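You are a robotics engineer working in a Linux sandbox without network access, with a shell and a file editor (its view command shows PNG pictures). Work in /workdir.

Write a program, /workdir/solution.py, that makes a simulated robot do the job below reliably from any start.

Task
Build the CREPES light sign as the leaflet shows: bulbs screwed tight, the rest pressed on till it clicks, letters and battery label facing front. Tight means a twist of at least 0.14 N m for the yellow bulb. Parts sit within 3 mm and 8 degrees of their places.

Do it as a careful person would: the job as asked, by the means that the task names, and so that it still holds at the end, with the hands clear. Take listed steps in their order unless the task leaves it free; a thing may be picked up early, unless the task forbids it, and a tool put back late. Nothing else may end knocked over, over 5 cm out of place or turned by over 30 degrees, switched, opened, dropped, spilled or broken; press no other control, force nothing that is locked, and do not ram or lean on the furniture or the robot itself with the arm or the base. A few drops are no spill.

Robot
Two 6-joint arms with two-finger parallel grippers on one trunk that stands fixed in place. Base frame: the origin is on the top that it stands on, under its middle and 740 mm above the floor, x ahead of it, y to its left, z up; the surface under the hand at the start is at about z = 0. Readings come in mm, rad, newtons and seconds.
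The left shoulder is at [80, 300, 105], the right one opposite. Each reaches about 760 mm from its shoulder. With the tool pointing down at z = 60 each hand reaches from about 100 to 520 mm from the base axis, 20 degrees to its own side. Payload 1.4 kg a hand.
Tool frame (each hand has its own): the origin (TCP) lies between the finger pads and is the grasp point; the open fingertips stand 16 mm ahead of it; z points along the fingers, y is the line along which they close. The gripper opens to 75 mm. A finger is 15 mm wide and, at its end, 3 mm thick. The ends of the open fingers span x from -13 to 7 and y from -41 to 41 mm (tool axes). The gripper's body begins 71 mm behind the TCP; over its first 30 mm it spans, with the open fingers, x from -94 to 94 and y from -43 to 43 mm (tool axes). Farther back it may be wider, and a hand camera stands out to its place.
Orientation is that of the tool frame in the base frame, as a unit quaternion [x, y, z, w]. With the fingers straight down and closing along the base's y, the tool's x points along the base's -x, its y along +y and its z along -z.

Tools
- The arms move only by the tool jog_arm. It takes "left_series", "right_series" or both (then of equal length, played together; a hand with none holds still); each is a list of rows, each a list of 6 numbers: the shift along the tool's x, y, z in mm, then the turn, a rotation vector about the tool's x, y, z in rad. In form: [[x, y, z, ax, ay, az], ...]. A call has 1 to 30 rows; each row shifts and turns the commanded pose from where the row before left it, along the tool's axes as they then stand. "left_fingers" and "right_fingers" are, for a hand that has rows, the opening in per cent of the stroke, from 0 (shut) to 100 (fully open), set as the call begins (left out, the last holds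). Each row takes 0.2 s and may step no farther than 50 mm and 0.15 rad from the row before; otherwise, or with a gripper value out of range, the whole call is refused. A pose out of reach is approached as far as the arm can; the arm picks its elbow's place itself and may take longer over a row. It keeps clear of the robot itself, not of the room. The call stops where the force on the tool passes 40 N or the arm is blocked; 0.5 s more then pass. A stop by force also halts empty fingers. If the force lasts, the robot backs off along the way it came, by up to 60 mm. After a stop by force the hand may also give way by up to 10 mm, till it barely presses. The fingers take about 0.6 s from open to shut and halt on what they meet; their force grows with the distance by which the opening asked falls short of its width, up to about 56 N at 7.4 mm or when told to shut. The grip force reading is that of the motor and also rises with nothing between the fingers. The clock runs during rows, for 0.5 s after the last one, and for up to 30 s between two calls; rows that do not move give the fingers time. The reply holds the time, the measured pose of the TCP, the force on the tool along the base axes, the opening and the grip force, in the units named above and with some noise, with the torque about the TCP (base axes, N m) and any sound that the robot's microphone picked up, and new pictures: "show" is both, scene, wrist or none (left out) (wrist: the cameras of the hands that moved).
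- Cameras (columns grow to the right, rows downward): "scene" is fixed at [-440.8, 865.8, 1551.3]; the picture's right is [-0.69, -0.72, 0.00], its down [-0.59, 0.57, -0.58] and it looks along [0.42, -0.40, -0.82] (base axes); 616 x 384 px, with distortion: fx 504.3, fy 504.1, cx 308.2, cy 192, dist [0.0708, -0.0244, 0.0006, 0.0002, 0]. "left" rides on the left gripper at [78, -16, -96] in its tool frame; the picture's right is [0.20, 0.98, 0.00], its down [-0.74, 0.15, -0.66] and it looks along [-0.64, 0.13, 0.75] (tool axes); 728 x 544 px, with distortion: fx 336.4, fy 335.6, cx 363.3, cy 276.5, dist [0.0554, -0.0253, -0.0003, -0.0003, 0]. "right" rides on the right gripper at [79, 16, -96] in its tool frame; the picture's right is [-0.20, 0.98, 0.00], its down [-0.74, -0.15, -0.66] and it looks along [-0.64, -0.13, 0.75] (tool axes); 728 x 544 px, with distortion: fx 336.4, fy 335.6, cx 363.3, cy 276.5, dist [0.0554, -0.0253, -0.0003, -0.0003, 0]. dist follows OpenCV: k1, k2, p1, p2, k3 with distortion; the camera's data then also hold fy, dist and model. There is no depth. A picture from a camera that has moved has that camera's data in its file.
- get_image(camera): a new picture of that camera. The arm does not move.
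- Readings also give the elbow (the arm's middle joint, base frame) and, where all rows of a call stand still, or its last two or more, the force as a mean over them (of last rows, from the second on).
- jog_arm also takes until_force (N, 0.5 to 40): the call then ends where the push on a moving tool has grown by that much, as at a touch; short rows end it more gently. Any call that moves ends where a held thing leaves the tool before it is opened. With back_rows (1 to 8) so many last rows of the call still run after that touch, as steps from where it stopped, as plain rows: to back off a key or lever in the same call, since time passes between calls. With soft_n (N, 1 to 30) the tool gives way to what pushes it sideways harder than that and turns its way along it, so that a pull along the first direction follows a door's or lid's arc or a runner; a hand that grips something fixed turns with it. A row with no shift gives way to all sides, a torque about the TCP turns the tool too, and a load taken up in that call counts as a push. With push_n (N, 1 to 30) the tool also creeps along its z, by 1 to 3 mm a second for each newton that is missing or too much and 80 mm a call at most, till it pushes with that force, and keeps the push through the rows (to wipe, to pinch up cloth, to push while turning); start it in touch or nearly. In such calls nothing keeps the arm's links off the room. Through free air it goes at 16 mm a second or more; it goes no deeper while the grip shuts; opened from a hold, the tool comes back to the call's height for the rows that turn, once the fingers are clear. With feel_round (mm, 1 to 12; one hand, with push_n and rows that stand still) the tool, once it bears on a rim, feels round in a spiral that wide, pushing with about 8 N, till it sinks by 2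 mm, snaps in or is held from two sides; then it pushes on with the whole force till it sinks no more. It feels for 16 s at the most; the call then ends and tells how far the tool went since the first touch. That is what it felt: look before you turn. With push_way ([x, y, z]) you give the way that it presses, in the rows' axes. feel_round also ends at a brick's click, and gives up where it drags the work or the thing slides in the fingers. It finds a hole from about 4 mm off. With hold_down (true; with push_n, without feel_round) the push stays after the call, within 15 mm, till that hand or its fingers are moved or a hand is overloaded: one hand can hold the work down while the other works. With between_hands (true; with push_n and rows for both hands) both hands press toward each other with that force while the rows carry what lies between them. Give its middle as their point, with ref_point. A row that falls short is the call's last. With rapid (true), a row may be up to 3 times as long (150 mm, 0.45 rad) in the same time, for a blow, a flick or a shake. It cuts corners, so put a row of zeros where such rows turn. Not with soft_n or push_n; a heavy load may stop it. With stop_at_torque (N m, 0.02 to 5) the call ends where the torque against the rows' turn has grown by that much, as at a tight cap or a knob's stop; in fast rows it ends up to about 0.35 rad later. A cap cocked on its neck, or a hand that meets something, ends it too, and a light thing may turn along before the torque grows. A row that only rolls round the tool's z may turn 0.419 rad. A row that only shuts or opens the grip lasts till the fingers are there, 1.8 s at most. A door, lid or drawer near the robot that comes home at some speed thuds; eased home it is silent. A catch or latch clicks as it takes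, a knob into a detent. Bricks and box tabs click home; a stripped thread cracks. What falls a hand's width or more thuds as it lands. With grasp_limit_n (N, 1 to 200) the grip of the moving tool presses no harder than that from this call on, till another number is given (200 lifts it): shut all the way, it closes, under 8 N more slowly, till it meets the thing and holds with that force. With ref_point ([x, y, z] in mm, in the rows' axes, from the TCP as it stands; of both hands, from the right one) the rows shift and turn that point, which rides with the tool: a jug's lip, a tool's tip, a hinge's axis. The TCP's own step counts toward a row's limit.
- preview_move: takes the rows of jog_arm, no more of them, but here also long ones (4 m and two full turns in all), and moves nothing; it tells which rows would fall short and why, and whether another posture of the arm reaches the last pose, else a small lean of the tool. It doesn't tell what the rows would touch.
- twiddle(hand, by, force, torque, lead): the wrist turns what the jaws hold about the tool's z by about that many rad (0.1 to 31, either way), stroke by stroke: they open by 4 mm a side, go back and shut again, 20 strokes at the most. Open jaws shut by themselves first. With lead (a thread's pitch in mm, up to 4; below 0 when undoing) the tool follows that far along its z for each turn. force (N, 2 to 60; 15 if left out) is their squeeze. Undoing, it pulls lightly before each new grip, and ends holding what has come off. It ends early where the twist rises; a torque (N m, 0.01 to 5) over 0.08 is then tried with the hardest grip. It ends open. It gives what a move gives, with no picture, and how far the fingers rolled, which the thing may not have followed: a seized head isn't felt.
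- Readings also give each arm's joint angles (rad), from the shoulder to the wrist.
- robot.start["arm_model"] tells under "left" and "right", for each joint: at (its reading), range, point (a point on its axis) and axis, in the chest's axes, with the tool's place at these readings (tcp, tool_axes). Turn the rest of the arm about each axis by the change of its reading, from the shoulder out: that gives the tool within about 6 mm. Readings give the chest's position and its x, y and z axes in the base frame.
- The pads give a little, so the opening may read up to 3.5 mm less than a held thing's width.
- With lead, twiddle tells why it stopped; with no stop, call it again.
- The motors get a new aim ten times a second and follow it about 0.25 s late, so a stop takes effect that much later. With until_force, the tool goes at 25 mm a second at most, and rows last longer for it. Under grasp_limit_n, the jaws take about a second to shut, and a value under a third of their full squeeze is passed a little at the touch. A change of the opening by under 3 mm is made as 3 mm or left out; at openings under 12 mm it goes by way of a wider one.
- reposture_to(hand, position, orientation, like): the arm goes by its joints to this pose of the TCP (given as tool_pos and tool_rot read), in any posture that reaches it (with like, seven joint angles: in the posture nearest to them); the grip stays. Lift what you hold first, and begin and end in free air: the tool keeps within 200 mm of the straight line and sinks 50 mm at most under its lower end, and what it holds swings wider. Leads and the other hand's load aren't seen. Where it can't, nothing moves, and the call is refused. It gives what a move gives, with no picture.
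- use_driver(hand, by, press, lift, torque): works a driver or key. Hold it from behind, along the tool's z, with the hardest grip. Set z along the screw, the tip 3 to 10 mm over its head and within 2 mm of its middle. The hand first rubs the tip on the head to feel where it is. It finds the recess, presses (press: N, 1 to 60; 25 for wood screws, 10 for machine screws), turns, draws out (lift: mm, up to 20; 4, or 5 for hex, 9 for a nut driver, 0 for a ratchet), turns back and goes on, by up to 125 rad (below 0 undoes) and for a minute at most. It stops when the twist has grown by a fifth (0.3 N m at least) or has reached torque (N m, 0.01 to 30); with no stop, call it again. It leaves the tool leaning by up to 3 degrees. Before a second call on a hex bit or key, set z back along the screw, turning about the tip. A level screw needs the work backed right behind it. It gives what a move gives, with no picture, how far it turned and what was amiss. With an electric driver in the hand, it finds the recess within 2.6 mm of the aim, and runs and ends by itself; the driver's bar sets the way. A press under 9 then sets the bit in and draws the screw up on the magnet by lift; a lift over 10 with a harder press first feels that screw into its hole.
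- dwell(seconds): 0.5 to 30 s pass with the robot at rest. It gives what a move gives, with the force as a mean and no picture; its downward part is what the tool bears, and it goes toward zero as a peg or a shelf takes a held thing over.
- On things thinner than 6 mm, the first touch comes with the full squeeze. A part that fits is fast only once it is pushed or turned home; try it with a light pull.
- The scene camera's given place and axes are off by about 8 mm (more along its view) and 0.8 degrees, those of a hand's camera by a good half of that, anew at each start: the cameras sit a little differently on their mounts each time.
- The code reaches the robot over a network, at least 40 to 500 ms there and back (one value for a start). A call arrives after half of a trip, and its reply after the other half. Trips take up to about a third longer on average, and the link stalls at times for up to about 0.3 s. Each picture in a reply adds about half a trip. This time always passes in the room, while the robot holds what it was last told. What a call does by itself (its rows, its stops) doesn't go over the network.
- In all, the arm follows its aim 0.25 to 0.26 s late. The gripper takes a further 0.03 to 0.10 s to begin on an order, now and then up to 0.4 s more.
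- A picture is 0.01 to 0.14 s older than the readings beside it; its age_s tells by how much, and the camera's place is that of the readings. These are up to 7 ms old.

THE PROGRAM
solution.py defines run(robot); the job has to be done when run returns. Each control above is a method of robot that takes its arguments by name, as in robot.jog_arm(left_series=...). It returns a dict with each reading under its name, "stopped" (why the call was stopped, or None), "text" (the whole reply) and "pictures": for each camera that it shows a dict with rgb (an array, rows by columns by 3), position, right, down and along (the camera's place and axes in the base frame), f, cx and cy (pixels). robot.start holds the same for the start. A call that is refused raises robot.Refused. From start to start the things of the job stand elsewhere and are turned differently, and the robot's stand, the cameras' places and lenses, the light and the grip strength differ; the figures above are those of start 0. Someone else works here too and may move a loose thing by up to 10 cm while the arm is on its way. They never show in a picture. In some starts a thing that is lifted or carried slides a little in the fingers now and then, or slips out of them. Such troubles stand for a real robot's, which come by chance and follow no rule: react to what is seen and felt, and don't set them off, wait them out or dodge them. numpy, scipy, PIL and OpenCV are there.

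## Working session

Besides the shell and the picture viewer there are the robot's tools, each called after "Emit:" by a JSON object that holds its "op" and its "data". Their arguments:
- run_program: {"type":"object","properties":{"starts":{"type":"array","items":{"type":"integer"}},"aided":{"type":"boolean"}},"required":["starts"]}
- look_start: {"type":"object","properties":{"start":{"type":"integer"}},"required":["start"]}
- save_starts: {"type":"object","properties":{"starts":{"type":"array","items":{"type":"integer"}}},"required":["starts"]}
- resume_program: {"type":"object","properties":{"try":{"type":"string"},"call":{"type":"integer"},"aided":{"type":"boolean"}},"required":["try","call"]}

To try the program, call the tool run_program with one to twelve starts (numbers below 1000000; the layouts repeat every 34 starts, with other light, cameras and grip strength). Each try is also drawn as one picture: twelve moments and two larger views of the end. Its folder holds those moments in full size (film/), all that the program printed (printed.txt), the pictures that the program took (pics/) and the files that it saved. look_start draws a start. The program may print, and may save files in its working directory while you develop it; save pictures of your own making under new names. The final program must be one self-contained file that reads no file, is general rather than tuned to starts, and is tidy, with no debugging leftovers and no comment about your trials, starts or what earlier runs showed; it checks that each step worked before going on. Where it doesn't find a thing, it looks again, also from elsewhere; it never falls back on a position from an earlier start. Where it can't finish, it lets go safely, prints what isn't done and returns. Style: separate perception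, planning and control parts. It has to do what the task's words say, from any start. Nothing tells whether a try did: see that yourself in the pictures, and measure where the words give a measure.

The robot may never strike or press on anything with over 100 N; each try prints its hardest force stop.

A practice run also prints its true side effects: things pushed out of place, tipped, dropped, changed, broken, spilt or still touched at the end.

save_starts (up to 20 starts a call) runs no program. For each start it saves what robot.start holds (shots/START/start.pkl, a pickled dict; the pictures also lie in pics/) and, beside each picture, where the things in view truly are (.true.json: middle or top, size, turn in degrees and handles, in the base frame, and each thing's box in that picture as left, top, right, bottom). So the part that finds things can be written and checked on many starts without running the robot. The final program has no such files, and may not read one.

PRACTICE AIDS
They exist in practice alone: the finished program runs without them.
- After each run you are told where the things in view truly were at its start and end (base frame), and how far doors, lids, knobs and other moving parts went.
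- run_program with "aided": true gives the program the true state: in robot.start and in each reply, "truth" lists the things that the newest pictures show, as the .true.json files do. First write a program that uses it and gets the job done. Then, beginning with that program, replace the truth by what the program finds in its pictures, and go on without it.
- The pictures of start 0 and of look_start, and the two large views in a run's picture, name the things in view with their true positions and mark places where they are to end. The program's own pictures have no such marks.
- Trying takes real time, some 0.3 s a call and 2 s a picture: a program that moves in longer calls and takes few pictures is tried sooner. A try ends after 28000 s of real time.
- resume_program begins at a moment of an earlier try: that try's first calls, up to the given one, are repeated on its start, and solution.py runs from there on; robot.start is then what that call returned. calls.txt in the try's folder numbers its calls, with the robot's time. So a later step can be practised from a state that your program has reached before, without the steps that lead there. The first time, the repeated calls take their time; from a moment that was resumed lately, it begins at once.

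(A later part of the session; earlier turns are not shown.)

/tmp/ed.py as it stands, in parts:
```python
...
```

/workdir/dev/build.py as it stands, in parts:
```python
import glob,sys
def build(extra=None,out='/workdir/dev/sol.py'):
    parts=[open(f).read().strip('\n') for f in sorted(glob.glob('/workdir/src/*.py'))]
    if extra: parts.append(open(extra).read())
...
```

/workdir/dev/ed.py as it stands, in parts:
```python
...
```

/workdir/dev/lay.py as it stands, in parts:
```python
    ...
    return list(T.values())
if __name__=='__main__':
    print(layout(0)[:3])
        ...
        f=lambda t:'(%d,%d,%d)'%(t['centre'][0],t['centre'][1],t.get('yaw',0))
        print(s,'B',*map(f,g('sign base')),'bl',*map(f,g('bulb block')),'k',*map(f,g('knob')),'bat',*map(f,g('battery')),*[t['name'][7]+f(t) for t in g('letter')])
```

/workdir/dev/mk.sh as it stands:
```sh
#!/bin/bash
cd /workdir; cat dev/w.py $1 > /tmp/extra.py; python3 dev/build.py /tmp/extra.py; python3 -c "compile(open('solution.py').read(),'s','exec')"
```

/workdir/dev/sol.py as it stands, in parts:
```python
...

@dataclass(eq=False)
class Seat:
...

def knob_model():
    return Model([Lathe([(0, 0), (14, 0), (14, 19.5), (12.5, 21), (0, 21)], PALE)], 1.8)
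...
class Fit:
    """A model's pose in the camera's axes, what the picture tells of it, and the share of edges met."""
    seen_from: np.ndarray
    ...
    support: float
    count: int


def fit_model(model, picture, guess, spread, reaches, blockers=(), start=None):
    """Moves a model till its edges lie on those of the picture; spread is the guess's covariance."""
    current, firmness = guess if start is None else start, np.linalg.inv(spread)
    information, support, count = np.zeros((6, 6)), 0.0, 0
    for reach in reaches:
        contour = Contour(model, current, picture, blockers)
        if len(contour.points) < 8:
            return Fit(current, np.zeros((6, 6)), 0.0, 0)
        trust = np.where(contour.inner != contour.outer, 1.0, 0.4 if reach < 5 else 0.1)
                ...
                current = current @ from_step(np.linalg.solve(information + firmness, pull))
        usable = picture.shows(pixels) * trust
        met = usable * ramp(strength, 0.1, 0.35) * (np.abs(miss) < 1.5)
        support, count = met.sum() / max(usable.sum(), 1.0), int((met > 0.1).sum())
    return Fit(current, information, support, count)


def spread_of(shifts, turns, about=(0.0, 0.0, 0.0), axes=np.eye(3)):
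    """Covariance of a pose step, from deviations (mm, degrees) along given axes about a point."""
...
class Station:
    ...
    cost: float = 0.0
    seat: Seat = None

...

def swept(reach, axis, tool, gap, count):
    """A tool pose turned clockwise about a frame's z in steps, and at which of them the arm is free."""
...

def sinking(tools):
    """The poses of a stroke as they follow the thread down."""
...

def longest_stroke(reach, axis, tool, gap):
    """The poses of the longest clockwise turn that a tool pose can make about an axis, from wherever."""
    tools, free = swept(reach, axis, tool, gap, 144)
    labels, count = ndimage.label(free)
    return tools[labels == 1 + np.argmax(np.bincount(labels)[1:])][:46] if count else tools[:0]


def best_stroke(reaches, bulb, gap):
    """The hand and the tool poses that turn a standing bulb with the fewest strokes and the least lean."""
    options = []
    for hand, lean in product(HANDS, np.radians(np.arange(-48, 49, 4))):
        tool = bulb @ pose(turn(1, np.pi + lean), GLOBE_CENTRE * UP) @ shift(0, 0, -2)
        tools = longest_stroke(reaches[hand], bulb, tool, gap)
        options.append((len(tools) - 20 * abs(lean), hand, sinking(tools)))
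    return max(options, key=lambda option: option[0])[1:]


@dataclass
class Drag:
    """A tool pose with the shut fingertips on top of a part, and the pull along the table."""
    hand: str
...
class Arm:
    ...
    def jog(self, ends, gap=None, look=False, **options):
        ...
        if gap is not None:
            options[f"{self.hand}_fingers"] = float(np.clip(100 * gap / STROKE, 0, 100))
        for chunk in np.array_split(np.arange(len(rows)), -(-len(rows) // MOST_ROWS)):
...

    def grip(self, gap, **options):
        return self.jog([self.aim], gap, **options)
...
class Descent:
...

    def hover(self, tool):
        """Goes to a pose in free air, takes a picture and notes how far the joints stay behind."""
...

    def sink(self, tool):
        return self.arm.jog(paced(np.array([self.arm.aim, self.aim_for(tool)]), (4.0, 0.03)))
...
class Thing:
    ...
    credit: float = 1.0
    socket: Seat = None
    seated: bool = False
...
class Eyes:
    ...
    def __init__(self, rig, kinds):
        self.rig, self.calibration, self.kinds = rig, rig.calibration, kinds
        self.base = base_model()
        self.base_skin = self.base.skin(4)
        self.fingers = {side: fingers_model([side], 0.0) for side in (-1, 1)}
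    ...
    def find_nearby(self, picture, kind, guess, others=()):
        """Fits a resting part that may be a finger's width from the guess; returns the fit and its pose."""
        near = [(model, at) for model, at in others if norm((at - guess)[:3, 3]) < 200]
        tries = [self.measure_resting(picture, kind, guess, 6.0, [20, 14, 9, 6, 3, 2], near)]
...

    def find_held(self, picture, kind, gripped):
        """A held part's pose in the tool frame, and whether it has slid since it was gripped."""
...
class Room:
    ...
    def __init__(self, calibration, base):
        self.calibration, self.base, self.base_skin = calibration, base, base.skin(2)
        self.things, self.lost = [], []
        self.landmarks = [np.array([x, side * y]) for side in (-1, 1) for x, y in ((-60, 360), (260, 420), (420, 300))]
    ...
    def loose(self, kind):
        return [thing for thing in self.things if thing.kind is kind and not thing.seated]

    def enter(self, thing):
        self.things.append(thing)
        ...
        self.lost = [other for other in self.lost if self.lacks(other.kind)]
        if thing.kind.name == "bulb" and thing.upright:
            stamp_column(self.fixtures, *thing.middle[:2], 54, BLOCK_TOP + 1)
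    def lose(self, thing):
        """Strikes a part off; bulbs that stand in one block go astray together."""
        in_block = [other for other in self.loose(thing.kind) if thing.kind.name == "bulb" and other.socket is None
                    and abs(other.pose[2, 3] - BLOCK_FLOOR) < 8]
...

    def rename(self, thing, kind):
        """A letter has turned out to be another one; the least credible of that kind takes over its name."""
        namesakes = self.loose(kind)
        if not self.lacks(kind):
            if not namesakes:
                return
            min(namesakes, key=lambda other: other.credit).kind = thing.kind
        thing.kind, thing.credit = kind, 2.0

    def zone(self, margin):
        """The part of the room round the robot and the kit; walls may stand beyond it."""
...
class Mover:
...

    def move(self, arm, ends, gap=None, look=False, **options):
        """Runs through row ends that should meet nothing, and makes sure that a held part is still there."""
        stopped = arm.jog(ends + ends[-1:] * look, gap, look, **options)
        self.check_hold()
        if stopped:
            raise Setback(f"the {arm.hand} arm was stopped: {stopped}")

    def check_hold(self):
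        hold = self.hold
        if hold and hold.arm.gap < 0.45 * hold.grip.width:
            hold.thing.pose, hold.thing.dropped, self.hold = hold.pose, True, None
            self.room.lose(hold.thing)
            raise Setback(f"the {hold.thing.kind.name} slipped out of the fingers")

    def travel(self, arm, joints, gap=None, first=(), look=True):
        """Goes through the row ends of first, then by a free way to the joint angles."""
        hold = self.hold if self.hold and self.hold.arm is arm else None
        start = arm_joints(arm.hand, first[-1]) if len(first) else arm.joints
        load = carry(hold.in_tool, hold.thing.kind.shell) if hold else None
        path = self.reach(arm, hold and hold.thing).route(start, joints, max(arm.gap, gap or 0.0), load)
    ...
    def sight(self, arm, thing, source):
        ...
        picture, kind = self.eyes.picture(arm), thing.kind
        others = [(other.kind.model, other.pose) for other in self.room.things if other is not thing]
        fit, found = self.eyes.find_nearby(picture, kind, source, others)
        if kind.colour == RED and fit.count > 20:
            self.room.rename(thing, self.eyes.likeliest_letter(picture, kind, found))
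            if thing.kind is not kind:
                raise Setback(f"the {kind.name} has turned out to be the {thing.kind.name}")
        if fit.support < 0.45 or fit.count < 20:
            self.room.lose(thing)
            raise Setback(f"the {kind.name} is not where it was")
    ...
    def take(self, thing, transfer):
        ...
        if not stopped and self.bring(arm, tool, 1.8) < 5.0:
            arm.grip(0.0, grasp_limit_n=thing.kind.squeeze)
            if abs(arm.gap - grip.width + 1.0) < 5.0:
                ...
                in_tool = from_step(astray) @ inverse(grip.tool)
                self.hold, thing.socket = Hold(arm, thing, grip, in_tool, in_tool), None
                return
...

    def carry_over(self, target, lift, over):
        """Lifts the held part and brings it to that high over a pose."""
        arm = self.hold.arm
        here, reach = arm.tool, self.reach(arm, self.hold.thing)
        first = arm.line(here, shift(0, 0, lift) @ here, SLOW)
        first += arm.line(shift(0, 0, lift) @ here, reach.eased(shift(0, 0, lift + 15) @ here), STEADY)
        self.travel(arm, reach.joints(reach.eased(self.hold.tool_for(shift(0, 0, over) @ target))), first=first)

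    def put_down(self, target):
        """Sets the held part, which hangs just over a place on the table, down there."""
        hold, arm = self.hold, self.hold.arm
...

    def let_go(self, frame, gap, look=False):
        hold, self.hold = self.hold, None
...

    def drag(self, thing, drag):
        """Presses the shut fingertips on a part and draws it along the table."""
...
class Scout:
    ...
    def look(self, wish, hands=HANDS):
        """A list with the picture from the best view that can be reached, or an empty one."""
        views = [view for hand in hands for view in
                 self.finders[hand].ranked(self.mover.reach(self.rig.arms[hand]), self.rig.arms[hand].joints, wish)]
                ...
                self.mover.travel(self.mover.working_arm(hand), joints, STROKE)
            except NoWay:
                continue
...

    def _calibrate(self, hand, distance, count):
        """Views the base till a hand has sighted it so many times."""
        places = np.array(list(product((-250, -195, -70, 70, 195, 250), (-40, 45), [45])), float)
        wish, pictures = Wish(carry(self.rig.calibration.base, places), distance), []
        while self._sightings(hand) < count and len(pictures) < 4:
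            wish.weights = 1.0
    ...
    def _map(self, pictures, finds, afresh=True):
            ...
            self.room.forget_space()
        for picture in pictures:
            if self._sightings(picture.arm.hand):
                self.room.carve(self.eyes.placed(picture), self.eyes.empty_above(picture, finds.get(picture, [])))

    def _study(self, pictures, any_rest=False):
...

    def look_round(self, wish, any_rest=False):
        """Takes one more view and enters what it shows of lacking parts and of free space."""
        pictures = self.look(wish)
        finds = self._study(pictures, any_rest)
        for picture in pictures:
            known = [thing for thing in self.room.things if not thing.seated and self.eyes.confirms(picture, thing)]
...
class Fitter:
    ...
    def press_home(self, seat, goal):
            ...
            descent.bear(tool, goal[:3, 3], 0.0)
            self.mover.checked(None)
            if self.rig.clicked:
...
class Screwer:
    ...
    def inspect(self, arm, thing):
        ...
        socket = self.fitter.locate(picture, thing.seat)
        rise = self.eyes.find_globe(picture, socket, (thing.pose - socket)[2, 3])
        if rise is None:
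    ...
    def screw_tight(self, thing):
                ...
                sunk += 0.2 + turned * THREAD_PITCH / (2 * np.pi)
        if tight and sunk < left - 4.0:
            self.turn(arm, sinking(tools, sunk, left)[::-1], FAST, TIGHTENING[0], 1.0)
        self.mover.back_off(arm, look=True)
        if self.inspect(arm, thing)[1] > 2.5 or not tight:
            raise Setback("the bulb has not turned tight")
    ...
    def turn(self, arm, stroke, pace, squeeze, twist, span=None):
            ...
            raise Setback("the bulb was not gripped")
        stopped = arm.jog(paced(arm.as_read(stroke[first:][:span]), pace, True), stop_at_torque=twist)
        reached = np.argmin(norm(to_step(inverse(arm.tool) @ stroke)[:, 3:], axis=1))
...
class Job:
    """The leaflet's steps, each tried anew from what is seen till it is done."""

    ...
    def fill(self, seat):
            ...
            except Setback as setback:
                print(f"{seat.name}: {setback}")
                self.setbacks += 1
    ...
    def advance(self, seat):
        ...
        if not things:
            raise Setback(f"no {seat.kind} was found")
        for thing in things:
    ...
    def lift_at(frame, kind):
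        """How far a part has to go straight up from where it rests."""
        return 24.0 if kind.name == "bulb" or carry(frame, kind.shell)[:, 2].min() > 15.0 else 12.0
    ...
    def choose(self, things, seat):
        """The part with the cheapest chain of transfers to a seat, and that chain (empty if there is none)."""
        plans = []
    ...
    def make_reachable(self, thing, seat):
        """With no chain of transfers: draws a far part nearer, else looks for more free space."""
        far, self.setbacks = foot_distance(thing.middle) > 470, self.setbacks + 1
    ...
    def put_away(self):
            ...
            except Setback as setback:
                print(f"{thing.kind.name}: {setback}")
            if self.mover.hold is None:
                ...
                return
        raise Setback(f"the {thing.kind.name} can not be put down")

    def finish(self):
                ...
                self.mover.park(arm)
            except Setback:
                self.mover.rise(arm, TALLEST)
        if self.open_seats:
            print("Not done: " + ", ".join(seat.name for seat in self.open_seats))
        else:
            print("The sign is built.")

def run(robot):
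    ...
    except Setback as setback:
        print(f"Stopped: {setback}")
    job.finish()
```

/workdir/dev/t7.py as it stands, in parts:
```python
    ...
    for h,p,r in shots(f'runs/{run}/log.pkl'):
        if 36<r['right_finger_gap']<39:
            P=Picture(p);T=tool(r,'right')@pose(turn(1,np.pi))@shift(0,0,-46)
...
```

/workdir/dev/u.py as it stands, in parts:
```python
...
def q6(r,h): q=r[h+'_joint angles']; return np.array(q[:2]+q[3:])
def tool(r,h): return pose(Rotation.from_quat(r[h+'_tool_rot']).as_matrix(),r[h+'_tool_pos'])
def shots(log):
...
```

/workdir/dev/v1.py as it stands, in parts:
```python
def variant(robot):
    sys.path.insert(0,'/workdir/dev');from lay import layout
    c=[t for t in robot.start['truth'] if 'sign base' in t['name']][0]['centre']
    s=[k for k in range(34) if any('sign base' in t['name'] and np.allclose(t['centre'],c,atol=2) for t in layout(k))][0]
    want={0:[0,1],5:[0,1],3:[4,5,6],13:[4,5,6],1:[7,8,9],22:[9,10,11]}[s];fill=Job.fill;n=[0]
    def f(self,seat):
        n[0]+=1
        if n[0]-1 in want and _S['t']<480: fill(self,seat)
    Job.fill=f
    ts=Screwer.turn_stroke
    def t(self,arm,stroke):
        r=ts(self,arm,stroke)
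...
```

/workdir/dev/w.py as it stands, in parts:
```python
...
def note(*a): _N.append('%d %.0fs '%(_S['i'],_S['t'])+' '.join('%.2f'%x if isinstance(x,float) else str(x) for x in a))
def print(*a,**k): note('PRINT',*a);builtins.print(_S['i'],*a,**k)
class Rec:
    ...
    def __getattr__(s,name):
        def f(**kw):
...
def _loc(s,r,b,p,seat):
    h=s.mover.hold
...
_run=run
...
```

View /workdir/pics/a.png

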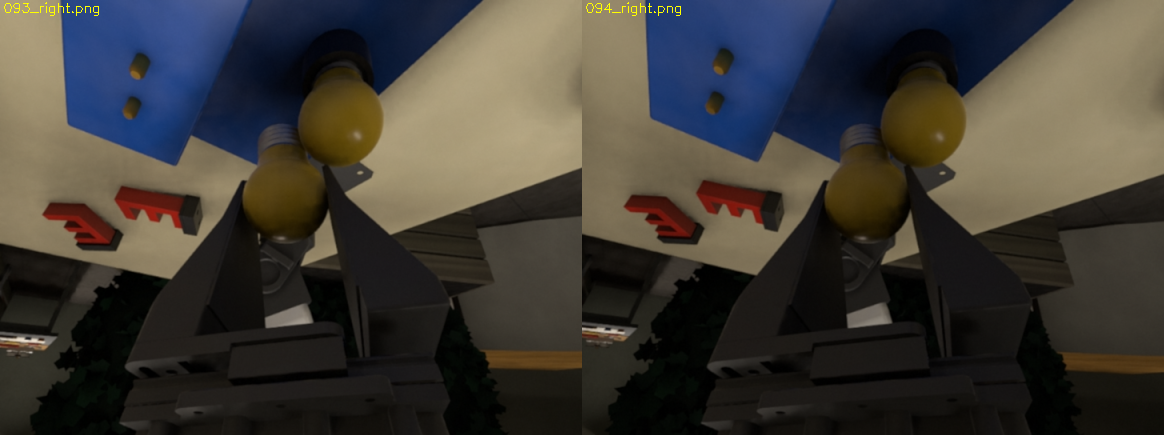

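```bash
cd /workdir/dev; cat > /tmp/e.py <<'E'
import sys;sys.path.insert(0,'/workdir/dev')
from ed import *
import re,glob
for f in glob.glob('/workdir/src/*.py'):
    s=open(f).read();open(f,'w').write(s.replace('thing.socket','thing.seat').replace('other.socket','other.seat').replace('    socket: Seat = None','    seat: Seat = None'))
# vision
sub('40','''"""A model's pose in the camera's axes, what the picture tells of it, and the share of edges met."""''','''"""A model's pose in the camera's axes, what the picture tells of it, and its edges: share met, met, in view."""''')
sub('40','''    count: int

''','''    count: int
    shown: int

''')
sub('40','return Fit(current, np.zeros((6, 6)), 0.0, 0)','return Fit(current, np.zeros((6, 6)), 0.0, 0, 0)')
sub('40','''    information, support, count = np.zeros((6, 6)), 0.0, 0
''','')
between('40','        usable = picture.shows(pixels) * trust','def spread_of','''    usable = picture.shows(pixels) * trust
    met = usable * ramp(strength, 0.1, 0.35) * (np.abs(miss) < 1.5)
    return Fit(current, information, met.sum() / max(usable.sum(), 1.0), int((met > 0.1).sum()), int((usable > 0).sum()))


''')
sub('30','''def knob_model():''','''def globe_model():
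    globe = arc(0, GLOBE_CENTRE, GLOBE_RADIUS, GLOBE_RADIUS, -89.9, 89.9, 19)
    globe[[0, -1], 0] = 0.0
    return Model([Lathe(globe, YELLOW)], 2.0)


def knob_model():''')
sub('75','''        self.base = base_model()
''','''        self.base, self.globe = base_model(), globe_model()
''')
sub('75','''norm((at - guess)[:3, 3]) < 200]''','''norm((at - guess)[:3, 3]) < 150 + norm(model.high)]''')
sub('75','''    def find_held(''','''    def find_on_seat(self, picture, kind, seat, place):
        """How high over a seat, which has that pose, a part stands on it; None if none does."""
        model, heights = (self.globe, (0.0, -THREAD_LENGTH)) if kind.name == "bulb" else (kind.model, (2.0, seat.lead))
        fit = max((self.measure(picture, model, place @ shift(0, 0, height), spread_of([0.5, 0.5, 5], 0.5),
                                [14, 9, 6, 3, 2, 1.5]) for height in heights), key=lambda fit: fit.support * fit.count)
        offset = carry(inverse(place) @ picture.camera @ fit.seen_from, model.middle) - model.middle
        standing = norm(offset[:2]) < 6.0 and min(heights) - 6.0 < offset[2] < max(heights) + 6.0
        return offset[2] if standing and fit.support > 0.45 and fit.count > 20 else None

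    def find_held(''')
sub('85','self.eyes.find_globe(picture, socket, (thing.pose - socket)[2, 3])','self.eyes.find_on_seat(picture, thing.kind, thing.seat, socket)')
sub('85','[1] > 2.5 or not tight','[1] > 4.0 or not tight')
sub('85','sunk < left - 4.0','sunk < left - 5.0')
# room
sub('78','''self.things, self.lost = [], []''','''self.things, self.lost, self.seats = [], [], seats()''')
sub('78','''    def enter(self''','''    def empty_seats(self, kind):
        return [seat for seat in self.seats if seat.kind == kind.name and all(thing.seat is not seat for thing in self.things)]

    def follow_base(self):
        """Moves the parts that stand on the base along with it."""
        for thing in self.things:
            if thing.seat:
                thing.pose = self.calibration.base @ thing.seat.frame @ shift(0, 0, (thing.pose - thing.seat.frame)[2, 3])

    def enter(self''')
sub('78','''if thing.kind.name == "bulb" and thing.upright:''','''if thing.kind.name == "bulb" and thing.upright and not thing.seat:''')
between('78','    def rename(','    def zone(','''    def rename(self, thing, kind):
        """Settles which letter a part is; the least credible one of that kind takes over its former name."""
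        namesakes = [other for other in self.loose(kind) if other.credit < np.inf]
        if kind is not thing.kind and not self.lacks(kind):
            if not namesakes:
                return
            min(namesakes, key=lambda other: other.credit).kind = thing.kind
        thing.kind, thing.credit = kind, np.inf

''')
# strokes
between('66','def sinking(','def longest_stroke','''def sinking(tools, sunk, deepest):
    """The poses of a stroke as they follow the thread down from that deep."""
    depths = sunk + np.arange(len(tools)) * SWEEP_STEP * THREAD_PITCH / (2 * np.pi)
    return pose(position=-np.outer(np.minimum(depths, deepest), UP)) @ tools


''')
between('66','def swept(','def sinking','')
between('66','def longest_stroke','@dataclass','''def longest_stroke(reach, axis, tool, gap):
    """The poses of the longest clockwise turn that a tool pose can make about a frame's z, from wherever."""
    tools = axis @ pose(turn(2, -SWEEP_STEP * np.arange(144))) @ inverse(axis) @ tool
    free = (reach.room(tools) > 0.05) & (reach.joints(tools)[:, 2] > 0.6)
    free[free] = reach.hand_clearance(tools[free], gap) > 2.0
    labels, count = ndimage.label(free)
    return tools[labels == 1 + np.argmax(np.bincount(labels)[1:])][:46] if count else tools[:0]


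def best_stroke(reaches, bulb, gap, tried):
    """The hand and the tool poses that turn a standing bulb with the fewest strokes and the least lean."""
    options = []
    for hand, lean in product(HANDS, np.radians(np.arange(-48, 49, 4))):
        tool = bulb @ pose(turn(1, np.pi + lean), GLOBE_CENTRE * UP) @ shift(0, 0, -2)
        tools = longest_stroke(reaches[hand], bulb, tool, gap)
        options.append((len(tools) * 0.75 ** tried.count(hand) - 20 * abs(lean), hand, tools))
    return max(options, key=lambda option: option[0])[1:]


''')
# rig
between('70','    def hover(','    def sink(','''    def hover(self, tool, look=True):
        """Goes to a pose in free air and notes how far the joints stay behind; returns what stopped it, or None."""
        over, end = self.aim_for(tool, self.back), self.aim_for(tool)
        ends = paced(np.array([self.arm.aim, over]), (12.0, 0.04)) + [over] + paced(np.array([over, end]), (4.0, 0.03))
        stopped = self.arm.jog(ends + [end], look=look)
        if not stopped and self.arm.astray(end):
            self.arm.jog([self.arm.reading])
            return "something is in the way"
        self.lag = arm_joints(self.arm.hand, self.arm.aim) - self.arm.joints
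        return stopped

''')
# mover
between('80','    def move(','    def travel(','''    def move(self, arm, ends, gap=None, look=False, **options):
        """Runs through row ends that should meet nothing."""
        stopped = arm.jog(ends + ends[-1:] * look, gap, look, **options)
        if look and not stopped and arm.astray(ends[-1]):
            arm.resume()
            stopped = "it fell short" if apart(arm.reading, ends[-1])[0] > 20.0 else None
        self.checked(stopped)

    def checked(self, stopped=None):
        """Makes sure that a held part is still there and that the last move was not stopped."""
        hold = self.hold
        if hold and hold.arm.gap < 0.45 * hold.grip.width:
            hold.thing.pose, hold.thing.dropped, self.hold = hold.pose, True, None
            self.room.lose(hold.thing)
            raise Setback(f"the {hold.thing.kind.name} slipped out of the fingers")
        if stopped:
            raise Setback(f"a move was cut short: {stopped}")

''')
sub('70','''            self.arm.jog([self.arm.reading])
''','''            self.arm.resume()
''')
sub('70','''    def grip(self''','''    def resume(self):
        """Takes the aim back to where the tool is, after it has not got to a row end."""
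        self.jog([self.reading])
        if self.astray(self.aim):
            self.aim = self.reading

    def grip(self''')
sub('80','''        self.check_hold()
        self.let_go''','''        self.checked()
        self.let_go''')
between('80','    def let_go(','    def drag(','''    def let_go(self, frame, gap, seat=None):
        hold, self.hold = self.hold, None
        hold.thing.pose, hold.thing.seat, hold.thing.shunned = frame, seat, []
        self.room.follow_base()
        self.back_off(hold.arm, gap)

''')
between('80','        others = [(other.kind.model','        if fit.support < 0.45','''        others = [(other.kind.model, other.pose) for other in self.room.things if other is not thing]
        fit, found = self.eyes.find_nearby(picture, kind, source, others + [(self.eyes.base, self.rig.calibration.base)])
        face_on = abs(unit(picture.camera[:3, 3] - thing.middle) @ source[:3, 1]) > 0.55
        if kind.colour == RED and fit.count > 20 and face_on and thing.credit < np.inf:
            self.room.rename(thing, self.eyes.likeliest_letter(picture, kind, found))
            if thing.kind is not kind:
                raise Setback(f"the {kind.name} has turned out to be the {thing.kind.name}")
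''')
sub('80','if fit.support < 0.45 or fit.count < 20:','if fit.support < 0.4 or fit.count < 20:')
between('80','    def carry_over(','    def put_down','''    def carry_over(self, target, lift, over):
        """Lifts the held part and brings it to that high over a pose."""
        arm, first = self.hold.arm, []
        here, reach = arm.tool, self.reach(arm, self.hold.thing)
        if lift:
            first += arm.line(here, shift(0, 0, lift) @ here, SLOW)
            first += arm.line(shift(0, 0, lift) @ here, reach.eased(shift(0, 0, lift + 15) @ here), STEADY)
        self.travel(arm, reach.joints(reach.eased(self.hold.tool_for(shift(0, 0, over) @ target))), first=first)

''')
sub('82','self.mover.checked(None)','self.mover.checked()')
# scout
sub('81','''        views = [view for hand in hands for view in''','''        hands = [hand for hand in hands if not self.mover.hold or self.mover.hold.arm.hand != hand]
        views = [view for hand in hands for view in''')
sub('81','except NoWay:','except Setback:')
between('81','        places = np.array(list(product((-250','        while self._sightings','''        wish, pictures = self._base_wish(distance), []
''')
sub('81','''    def _calibrate(self''','''    def _base_wish(self, distance):
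        places = np.array(list(product((-250, -195, -70, 70, 195, 250), (-40, 45), [45])), float)
        return Wish(carry(self.rig.calibration.base, places), distance)

    def find_base(self):
        """Finds the base anew when it is not where it was."""
        wish = self._base_wish(380.0)
        for picture in (picture for _ in range(5) for picture in self.look(wish)):
            fit, wish.weights = self.eyes.search_base(picture), 1.0
            if fit:
                distance, angle = apart(self.rig.calibration.base, picture.camera @ fit.seen_from)
                if distance > 7.0 or angle > 0.04:
                    self.rig.calibration.release_base()
                self.eyes.learn(picture, fit)
                self.room.follow_base()
                return

    def _calibrate(self''')
sub('81','''    def look_round(self''','''    def _study_seats(self, picture):
        """Enters the parts that have gone astray and stand on a seat of theirs."""
        for kind in {thing.kind.name: thing.kind for thing in self.room.lost}.values():
            for seat in self.room.empty_seats(kind):
                place = self.rig.calibration.base @ seat.frame
                height = self.eyes.find_on_seat(picture, kind, seat, place)
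                if height is not None and self.room.lacks(kind):
                    self.room.enter(Thing(kind, place @ shift(0, 0, height), seat=seat))

    def look_round(self''')
sub('81','''        finds = self._study(pictures, any_rest)
''','''        for picture in pictures:
            self._study_seats(picture)
        finds = self._study(pictures, any_rest)
''')
E
python3 /tmp/e.py; cd /workdir; cat > src/90_job.py <<'E'
# ----------------------------------------------------------------------------------------------
# The job
# ----------------------------------------------------------------------------------------------

MOST_MOVES = 16


class Job:
    """The leaflet's steps, each tried anew from what is seen till it is done."""

    def __init__(self, robot):
        self.rig, self.kinds, self.random = Rig(robot), kit(), np.random.default_rng(0)
        self.eyes = Eyes(self.rig, self.kinds)
        self.room = Room(self.rig.calibration, self.eyes.base)
        self.mover = Mover(self.rig, self.eyes, self.room)
        self.scout = Scout(self.mover, self.random)
        self.fitter = Fitter(self.mover)
        self.screwer = Screwer(self.fitter)
        self.setbacks = 0

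    def open_seats(self):
        return [seat for seat in self.room.seats if not any(thing.seated and thing.seat is seat for thing in self.room.things)]

    def build(self):
        self.scout.survey()
        base = self.rig.calibration.base
        bulbs = np.mean([thing.middle for thing in self.scout.find(self.kinds["bulb"])] or [base[:3, 3]], 0)
        foot = ARM_FOOT * [1, np.sign(bulbs[1]), 1]
        sockets = sorted(self.room.seats[:len(SOCKETS)], key=lambda seat: -norm((base @ seat.frame)[:3, 3] - foot))
        for seat in sockets + self.room.seats[len(SOCKETS):]:
            self.fill(seat)

    def fill(self, seat):
        self.setbacks = 0
        for _ in range(MOST_MOVES):
            try:
                self.advance(seat)
            except Setback as setback:
                print(f"{seat.name}: {setback}")
                self.setbacks += 1
                if isinstance(setback, BaseAstray):
                    self.scout.find_base()
                self.put_away()
            if seat not in self.open_seats():
                return

    def advance(self, seat):
        """Brings a part one move nearer to being fast in a seat."""
        things = self.scout.find(self.kinds[seat.kind])
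        if not things:
            raise Setback(f"no {seat.kind} was found")
        things = [thing for thing in things if thing.seat is seat] or things
        if seat.kind == "bulb" and things[0].seat is seat:
            self.screwer.screw_tight(things[0])
            return
        if seat.kind == "battery" and things[0].upright and not things[0].oriented:
            self.scout.read_label(things[0])
        thing, chain = self.choose(things, seat)
        if chain:
            lift = self.lift_at(thing)
            self.mover.take(thing, chain[0])
            self.deliver(chain[0].station, chain[0].target, lift)
        else:
            self.make_reachable(thing, seat)

    def deliver(self, station, target, lift):
        """Brings the held part to a pose at a station and leaves it there."""
        if station.seat is None:
            self.mover.carry_over(target, lift, station.lift + 10.0)
            self.mover.put_down(target)
        elif station.seat.kind == "bulb":
            self.screwer.set_in(station.seat, self.fitter.approach(station.seat, target, lift))
        else:
            self.fitter.press_home(station.seat, self.fitter.approach(station.seat, target, lift))

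    @staticmethod
    def lift_at(thing):
        """How far a part has to go straight up from where it rests."""
        if thing.seat:
            return thing.seat.lead + 8.0
        return 24.0 if thing.kind.name == "bulb" or carry(thing.pose, thing.kind.shell)[:, 2].min() > 15.0 else 12.0

    def station_at(self, seat, cost=0.0):
        spins = SPINS if self.kinds[seat.kind].round else np.eye(4)[None]
        return Station(self.rig.calibration.base @ seat.frame @ spins, seat.lead + 10.0, cost, seat)

    def layovers(self, thing, seat=None):
        """The stations at which a part can be left on its way to a seat."""
        kind = thing.kind
        if kind.name == "bulb":
            return [self.station_at(other, 0.5) for other in self.room.empty_seats(kind) if other is not seat]
        return [Station(shift(*place, 0) @ SPINS @ rest, 12.0,
                        0.002 * max(0.0, 110.0 - width) + self.random.uniform(0, 0.01 + 0.1 * self.setbacks))
                for place, width in self.room.free_spots(thing) for rest in kind.rests[:kind.layovers]
                if width > 62 or abs(rest[2, 2]) > 0.9]

    def choose(self, things, seat):
        """The part with the cheapest chain of transfers to a seat, and that chain (empty if there is none)."""
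        plans = []
        for thing in things:
            here = Station(thing.pose @ SPINS if thing.kind.round else thing.pose[None], self.lift_at(thing))
            planner = TransferPlanner(thing.kind, self.mover.reaches(thing), [here, *self.layovers(thing, seat), self.station_at(seat)],
                                      thing.shunned, direct=seat.kind != "battery" or thing.oriented)
            plans.append((*planner.plan(), thing))
        _, chain, thing = min(plans, key=lambda plan: (plan[0], foot_distance(plan[2].middle)))
        return thing, chain

    def make_reachable(self, thing, seat):
        """With no chain of transfers: draws a far part nearer, else looks for more free space."""
        far, self.setbacks = foot_distance(thing.middle) > 470, self.setbacks + 1
        low = carry(thing.pose, thing.kind.shell)[:, 2].max() < 45
        drag = plan_drag(self.mover.reaches(thing), thing.kind, thing.pose, self.random) if low else None
        if drag and (far or self.setbacks > 2):
            self.mover.drag(thing, drag)
            return
        for centre in (thing.middle, (self.rig.calibration.base @ seat.frame)[:3, 3]):
            points = table_points(centre, 200.0, 20)
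            unseen = self.room.unexplained()[map_cells(points)] > LEVELS[1]
            if unseen.any():
                self.scout.look_round(Wish(points[unseen], 300.0, tried=thing.views))

    def put_away(self):
        """After a setback: sets a held part down wherever that can be done."""
        hold = self.mover.hold
        if hold is None:
            return
        thing, places = hold.thing, []
        reach, gap = self.mover.reach(hold.arm, thing), opening_for(hold.grip.width)
        stations = self.layovers(thing)
        if thing.kind.name == "bulb" and abs(thing.pose[2, 3] - BLOCK_FLOOR) < 8.0:
            stations.append(Station(thing.pose @ SPINS, 24.0, 1.5))
        for station in stations:
            tools = hold.tool_for(station.poses)
            room = np.minimum(reach.room(tools), reach.room(shift(0, 0, station.lift) @ tools))
            for index in np.flatnonzero(room > 0.05):
                if reach.hand_clearance(tools[index], gap) > 3.0:
                    travel = np.abs(reach.joints(tools[index]) - hold.arm.joints).max()
                    places.append((station.cost + 0.3 * travel - min(room[index], 0.2), station, station.poses[index]))
        for _, station, target in sorted(places, key=lambda place: place[0])[:12]:
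            try:
                self.deliver(station, target, 24.0 * (hold.pose[2, 3] < 75))
            except Setback as setback:
                print(f"{thing.kind.name}: {setback}")
            if self.mover.hold is None:
                thing.shunned.append((hold.arm.hand, hold.grip))
                return
        raise Setback(f"the {thing.kind.name} can not be put down")

    def finish(self):
        for arm in self.rig.arms.values():
            try:
                self.mover.park(arm)
            except Setback:
                self.mover.rise(arm, TALLEST)
        if self.open_seats():
            print("Not done: " + ", ".join(seat.name for seat in self.open_seats()))
        else:
            print("The sign is built.")


def run(robot):
    job = Job(robot)
    try:
        job.build()
    except Setback as setback:
        print(f"Stopped: {setback}")
    job.finish()
E
python3 dev/build.py; python3 -m pyflakes dev/sol.py 2>&1 | head; grep -n "check_hold\|\.socket\|stroke_from\|swept" src/*
```

```text
python3.13: No module named pyflakes
```

```bash
cd /workdir
cat > dev/dry.py <<'E'
"""dry run: python3 dry.py [-v] layouts... ; kinematic robot, true-pose eyes"""
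from u import *
import sol,builtins,traceback,types
from lay import layout
V='-v' in sys.argv
W=types.SimpleNamespace()
def say(*a):
    W.log.append(' '.join(map(str,a)))
    if V: builtins.print('%4d'%W.robot.t,*a,flush=True)
sol.print=lambda *a:(W.bad.append(str(a[0])),say('PRINT',*a))
class Fake:
    class Refused(Exception): pass
    def __init__(s):
        s.T={h:pose(turn(1,np.pi),[397,298*SIDE[h],132]) for h in HANDS};s.gap={h:75. for h in HANDS};s.t=0;s.n=0;s.pics=0;s.start=s.reply(None)
    def reply(s,stopped):
        o={'stopped':stopped,'pictures':{h:None for h in HANDS}}
        for h in HANDS: o.update({h+'_tool_pos':s.T[h][:3,3].copy(),h+'_tool_rot':Rotation.from_matrix(s.T[h][:3,:3]).as_quat(),h+'_finger_gap':s.gap[h]})
        return o
    def jog_arm(s,**kw):
        h=[h for h in HANDS if h+'_series' in kw][0];s.t+=.8;s.n+=1;s.pics+='show' in kw
        if h+'_fingers' in kw:
            g=kw[h+'_fingers']*.75;s.gap[h]=W.width-1 if g==0 and 'grasp_limit_n' in kw else g;s.t+=.7
        for r in kw[h+'_series']:
            new=s.T[h]@from_step(np.array(r));s.t+=.2
            if 'stop_at_torque' in kw:
                W.turned-=Rotation.from_matrix(new[:3,:3]@s.T[h][:3,:3].T).as_rotvec()[2]
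                if W.turned>19: W.turned=19;return s.reply('the torque grew')
            s.T[h]=new;q=arm_joints(h,new)
            if joint_room(q)<-.05: W.warn.add('joint%d'%np.argmin(np.minimum(q-JOINT_LOW,JOINT_HIGH-q)));say('joint limit',h,np.degrees(q).round())
            if body_gap(h,q)<-3: W.warn.add('body');say('body',h,body_gap(h,q))
        return s.reply(None)
def mount(s,arm):
    y=-SIDE[arm.hand];R=np.array([[-.2*y,.98,0],[-.74,-.15*y,-.66],[-.64,-.13*y,.75]]).T
    arm.mount=pose(Rotation.from_matrix(R).as_matrix(),[78,16*y,-96]);arm.mount_support=1
Eyes.find_mount=mount
class Pic:
    def __init__(s,arm): s.arm=arm;s.camera=arm.tool@arm.mount
    def pixels_of(s,p): return p
    def shows(s,p): return np.ones(len(p))
Eyes.picture=lambda s,arm:Pic(arm)
def survey(s):
    K=s.eyes.kinds;L=W.L;room=s.room;b=[t for t in L if 'sign base' in t['name']][0];C=s.rig.calibration
    C.values[-3:]=*b['centre'][:2],np.radians(b['yaw']);C.sightings=[None]
    for t in L:
        n=t['name'];c=t['centre'];T=on_table(c[0],c[1],np.radians(t['yaw']))
        k=K[n[7].upper()] if 'letter' in n else K['battery'] if 'battery' in n else K['knob'] if 'knob' in n else K['bulb'] if 'yellow' in n else None
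        if k and room.lacks(k) and not any(norm(o.middle[:2]-c[:2])<10 for o in room.things): room.enter(Thing(k,T@k.rests[0]))
    for k in K.values():
        if room.lacks(k): W.warn.add('truth lacks '+k.name)
    H=cv2.dilate(truemap([t for t in L if 'block' not in t['name']]),disc(8))[::2,::2];lv=np.array(LEVELS+(TALLEST,))
    room.ceiling[:]=lv[np.searchsorted(lv,np.minimum(H,TALLEST))];room.ceiling[:52]=TALLEST
    for arm in s.rig.arms.values(): s.mover.rise(arm,325)
    W.robot.t=100
Scout.survey=survey
Scout.look_round=lambda s,w,any_rest=False:say('look round',len(s.look(w)))
def find_lost(s):
    for t in list(s.room.lost):
        for arm in s.rig.arms.values(): s.mover.rise(arm,125.)
        s.look(Wish(table_points(t.middle,130,26),270));s.room.lost.remove(t);s.room.enter(Thing(t.kind,t.pose))
Scout.find_lost=find_lost
Eyes.find_nearby=lambda s,p,k,g,*a:(Fit(g,None,1.,99,99),g)
def label(s,p,frame):
    m=s.kinds['battery'].model.middle;true=frame@shift(*m)@pose(W.flip)@shift(*-m)
    if unit(p.camera[:3,3]-carry(true,[0,-14,56]))@-true[:3,1]>.2: W.flip=np.eye(3);return true
Eyes.read_label=label
def sight(s,arm,thing,source): thing.pose=source;return source
Mover.sight=sight;Mover.regard=lambda s,p:None
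Fitter.locate=lambda s,p,seat:s.rig.calibration.base@seat.frame
Eyes.find_on_seat=lambda s,p,k,seat,place:-W.turned/19*11.5
def wrapm(cls,name,before):
    old=getattr(cls,name)
    def new(s,*a,**k): before(s,*a,**k);return old(s,*a,**k)
    setattr(cls,name,new)
def lean(T): return '%d'%np.degrees(np.arccos(np.clip(-T[2,2],-1,1)))
def take(s,t,tr):
    W.width=tr.grip.width;W.turned=0;W.word+=tr.hand[0]+(lean(tr.grip.tool) if tr.station.seat else '')
    say('take',t.kind.name,tr.hand,t.middle.round(),lean(tr.source@tr.grip.tool),'->',tr.target[:3,3].round(),lean(tr.target@tr.grip.tool),'up' if tr.target[2,2]>.9 else 'lying')
wrapm(Mover,'take',take)
wrapm(Mover,'drag',lambda s,t,d:(say('drag',t.kind.name,d.hand,t.middle.round(),d.pull.round(),lean(d.tool)),setattr(W,'word',W.word+'~'+t.kind.name[0]+lean(d.tool))))
wrapm(Descent,'bear',lambda s,*a:setattr(s.arm.rig,'heard','snap'))
wrapm(Screwer,'turn',lambda s,arm,st,*a,**k:(setattr(W,'width',39),setattr(W,'word',W.word+'.')))
wrapm(Job,'fill',lambda s,seat:setattr(W,'word',W.word+' '+seat.kind[:2]+':'))
def dry(n,flip):
    W.__dict__.update(L=layout(n),robot=Fake(),log=[],bad=[],warn=set(),word='',turned=0,width=0,flip=turn(1,np.pi*flip));t=time.process_time()
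    job=Job(W.robot)
    try: job.build()
    except Setback as x: W.bad.append('STOP '+str(x))
    except Exception: traceback.print_exc()
    left=[s.name for s in job.open_seats()]
    builtins.print(n,'OK' if not left else 'FAIL %s'%left,'%ds %dc %dp cpu%d'%(W.robot.t,W.robot.n,W.robot.pics,time.process_time()-t),W.word.replace('.......','*'),*W.warn,len(W.bad),*sorted(set(W.bad))[:3],flush=True)
    return job
if __name__=='__main__':
    for n in [int(a) for a in sys.argv[1:] if a!='-v'] or range(34): dry(n%34,(n+n//34)%2)
E
cd dev; time python3 dry.py -v 0 2>&1 | tail -50
```

```text
 100 take bulb right [428. -90.  37.] 15 -> [155. 141.  42.] 15 up
 228 take bulb right [ 431. -166.   37.] 7 -> [162.  70.  42.] 7 up
 347 take bulb right [504. -87.  37.] 7 -> [170.  -2.  42.] 7 up
 469 take bulb right [ 507. -163.   37.] 7 -> [178. -74.  42.] 7 up
 596 take knob right [ 271. -280.   10.] 0 -> [360.  20.   0.] 0 up
 615 take knob left [360.  20.  10.] 15 -> [148. 208.  34.] 15 up
 645 take battery right [ 304. -379.   15.] 30 -> [ 320. -260.    1.] 59 up
 673 take battery right [ 320. -260.   38.] 0 -> [ 185. -144.   30.] 0 up
 700 take C left [502. 217.  13.] 24 -> [420. 100.   0.] 70 up
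 725 take C left [420. 100.  43.] 7 -> [235. 197.  62.] 7 up
 753 take R left [403. 273.  13.] 24 -> [460. 320.   0.] 70 up
 776 take R left [460. 320.  44.] 7 -> [241. 135.  62.] 7 up
 807 take E left [172. 409.  13.] 24 -> [460. 320.   0.] 70 up
 826 take E left [460. 320.  44.] 7 -> [248.  74.  62.] 7 up
 861 look round 1
 865 look round 1
 870 look round 1
 874 look round 1
 879 look round 1
 882 look round 1
 886 look round 1
 890 look round 1
 898 look round 1
 905 look round 1
 912 look round 1
 925 look round 1
 934 look round 1
 944 look round 1
 953 look round 1
 958 look round 1
 958 take E left [236. 532.  13.] 24 -> [420. 240.   0.] 70 up
 979 take E left [420. 240.  44.] 14 -> [260. -50.  62.] 14 up
1006 take S left [427. 468.  13.] 4 -> [378. 118.  16.] 4 lying
1024 take S right [400.  80.  13.] 24 -> [ 360. -340.    0.] 70 up
1047 take S right [ 360. -340.   43.] 6 -> [ 267. -111.   62.] 6 up
0 FAIL ['letter 4 (P)'] 1075s 347c 96p cpu42  bu:r15*. bu:r7* bu:r7...... bu:r7* kn:rl15 ba:rr0 C:ll7 R:ll7 E:ll7 P: E:ll14 S:lrr6 0
real	0m43.140s
user	0m42.308s
sys	0m0.955s
```

```bash
cd /workdir; python3 - <<'E'
import sys;sys.path.insert(0,'/workdir/dev')
from ed import *
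s=open('dev/w.py').read()
s=s.replace("def print(*a,**k): note('PRINT',*a);builtins.print(_S['i'],*a,**k)","""_P=[];CAP=2200
class Cap(BaseException): pass
def print(*a,**k): note('PRINT',*a);_P.append(str(a[0]))""")
s=s.replace("""            o=getattr(s.r,name)(**kw);""","""            if _S['t']>CAP or len(_P)>14: raise Cap
            o=getattr(s.r,name)(**kw);""")
s=s.replace("if not re.match(r'(time|left[_ ]|right[_ ]|chest)',l)]","if not re.match(r'(time|left_|right_|chest|\\w+ joints allow|stops so far|truth)',l)]")
i=s.index("def _loc(");j=s.index("_run=run")
s=s[:i]+'''def _loc(s,r,b,p,seat):
    h=s.mover.hold
    e=to_step(inverse(r@pose(turn(2,heading(inverse(r)@h.pose)*h.thing.kind.round)))@h.pose)*_D if h else ''
    note('  seat',e,'%.2f/%d'%(_S['m'].support,_S['m'].count),'moved',(inverse(b)@r)[:3,3],tru(s.rig,h.thing.kind.name,r[:3,3]) if h else '')
hook(Eyes,'measure',lambda s,r,*a,**k:_S.update(m=r));hook(Fitter,'locate',_loc,lambda s,p,seat:s.rig.calibration.base@seat.frame)
hook(Fitter,'align',lambda s,r,*a:_S.update(goal=r,mover=s.mover))
hook(Calibration,'release_base',lambda *a:note('BASE RELEASED'))
def _err(): h=_S['mover'].hold;return to_step(inverse(_S['goal'])@h.pose)*_D,h.arm.value('wrist_force')
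hook(Descent,'sink',lambda s,r,b,t:note('  sink',*_err()))
hook(Descent,'bear',lambda s,r,b,t,p,f:note('  bear',f,*_err()))
hook(Screwer,'inspect',lambda s,r,b,a,t:note('  bulb left',r[1],'%.2f/%d'%(_S['m'].support,_S['m'].count),tru(s.rig,'bulb',t.middle)))
hook(Screwer,'turn',lambda s,r,b,a,st,p,sq,tw,**k:note('  turn',sq,len(st),'%.0f deg'%(57.3*r[0]),r[1],_S.get('tq')))
def _jog(s,r,b,ends,gap=None,look=False,**o):
    if 'stop_at_torque' in o: _S['tq']='tq %s F %s gf %s'%(s.value('torque'),s.value('wrist_force'),s.value('finger_force'))
    elif norm(s.value('wrist_force'))>14 and not sys._getframe(2).f_code.co_name=='bear': note('  FORCE',s.value('wrist_force'),sys._getframe(2).f_code.co_name)
hook(Arm,'jog',_jog);hook(Arm,'resume',lambda *a:note('  RESUME'))
hook(Job,'fill',lambda s,r,b,seat:note('DONE' if seat not in s.open_seats() else 'FAILED',seat.name))
'''+s[j:]
s=s.replace("    except Exception: note(","    except Cap: note('CAP');_P.append('CAP')\n    except Exception: note(")
s=s.replace("note('real',time.time()-t0,'cpu',time.process_time());builtins.print(_N[-1])","note('real',time.time()-t0,'cpu',time.process_time());builtins.print(_N[-1],len(_P),'prints, last:',_P[-1:])")
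open('dev/w.py','w').write(s)
open('dev/v1.py','w').write('''CAP=520
def variant(robot):
    sys.path.insert(0,'/workdir/dev');from lay import layout
    c=[t for t in robot.start['truth'] if 'sign base' in t['name']][0]['centre']
    s=[k for k in range(34) if any('sign base' in t['name'] and np.allclose(t['centre'],c,atol=2) for t in layout(k))][0]
    want={0:[0,4,6],5:[0,1],3:[4,6,7],13:[4,5,6],1:[7,8,9],22:[0,9,10]}[s];fill=Job.fill;n=[0]
    def f(self,seat):
        n[0]+=1
        if n[0]-1 in want and _S['t']<400: fill(self,seat)
    Job.fill=f
''')
E
dev/mk.sh dev/v1.py; cd dev; (OMP_NUM_THREADS=1 nohup python3 dry.py > /tmp/dry1.txt 2>&1 &)
```

```text
(no output)
```

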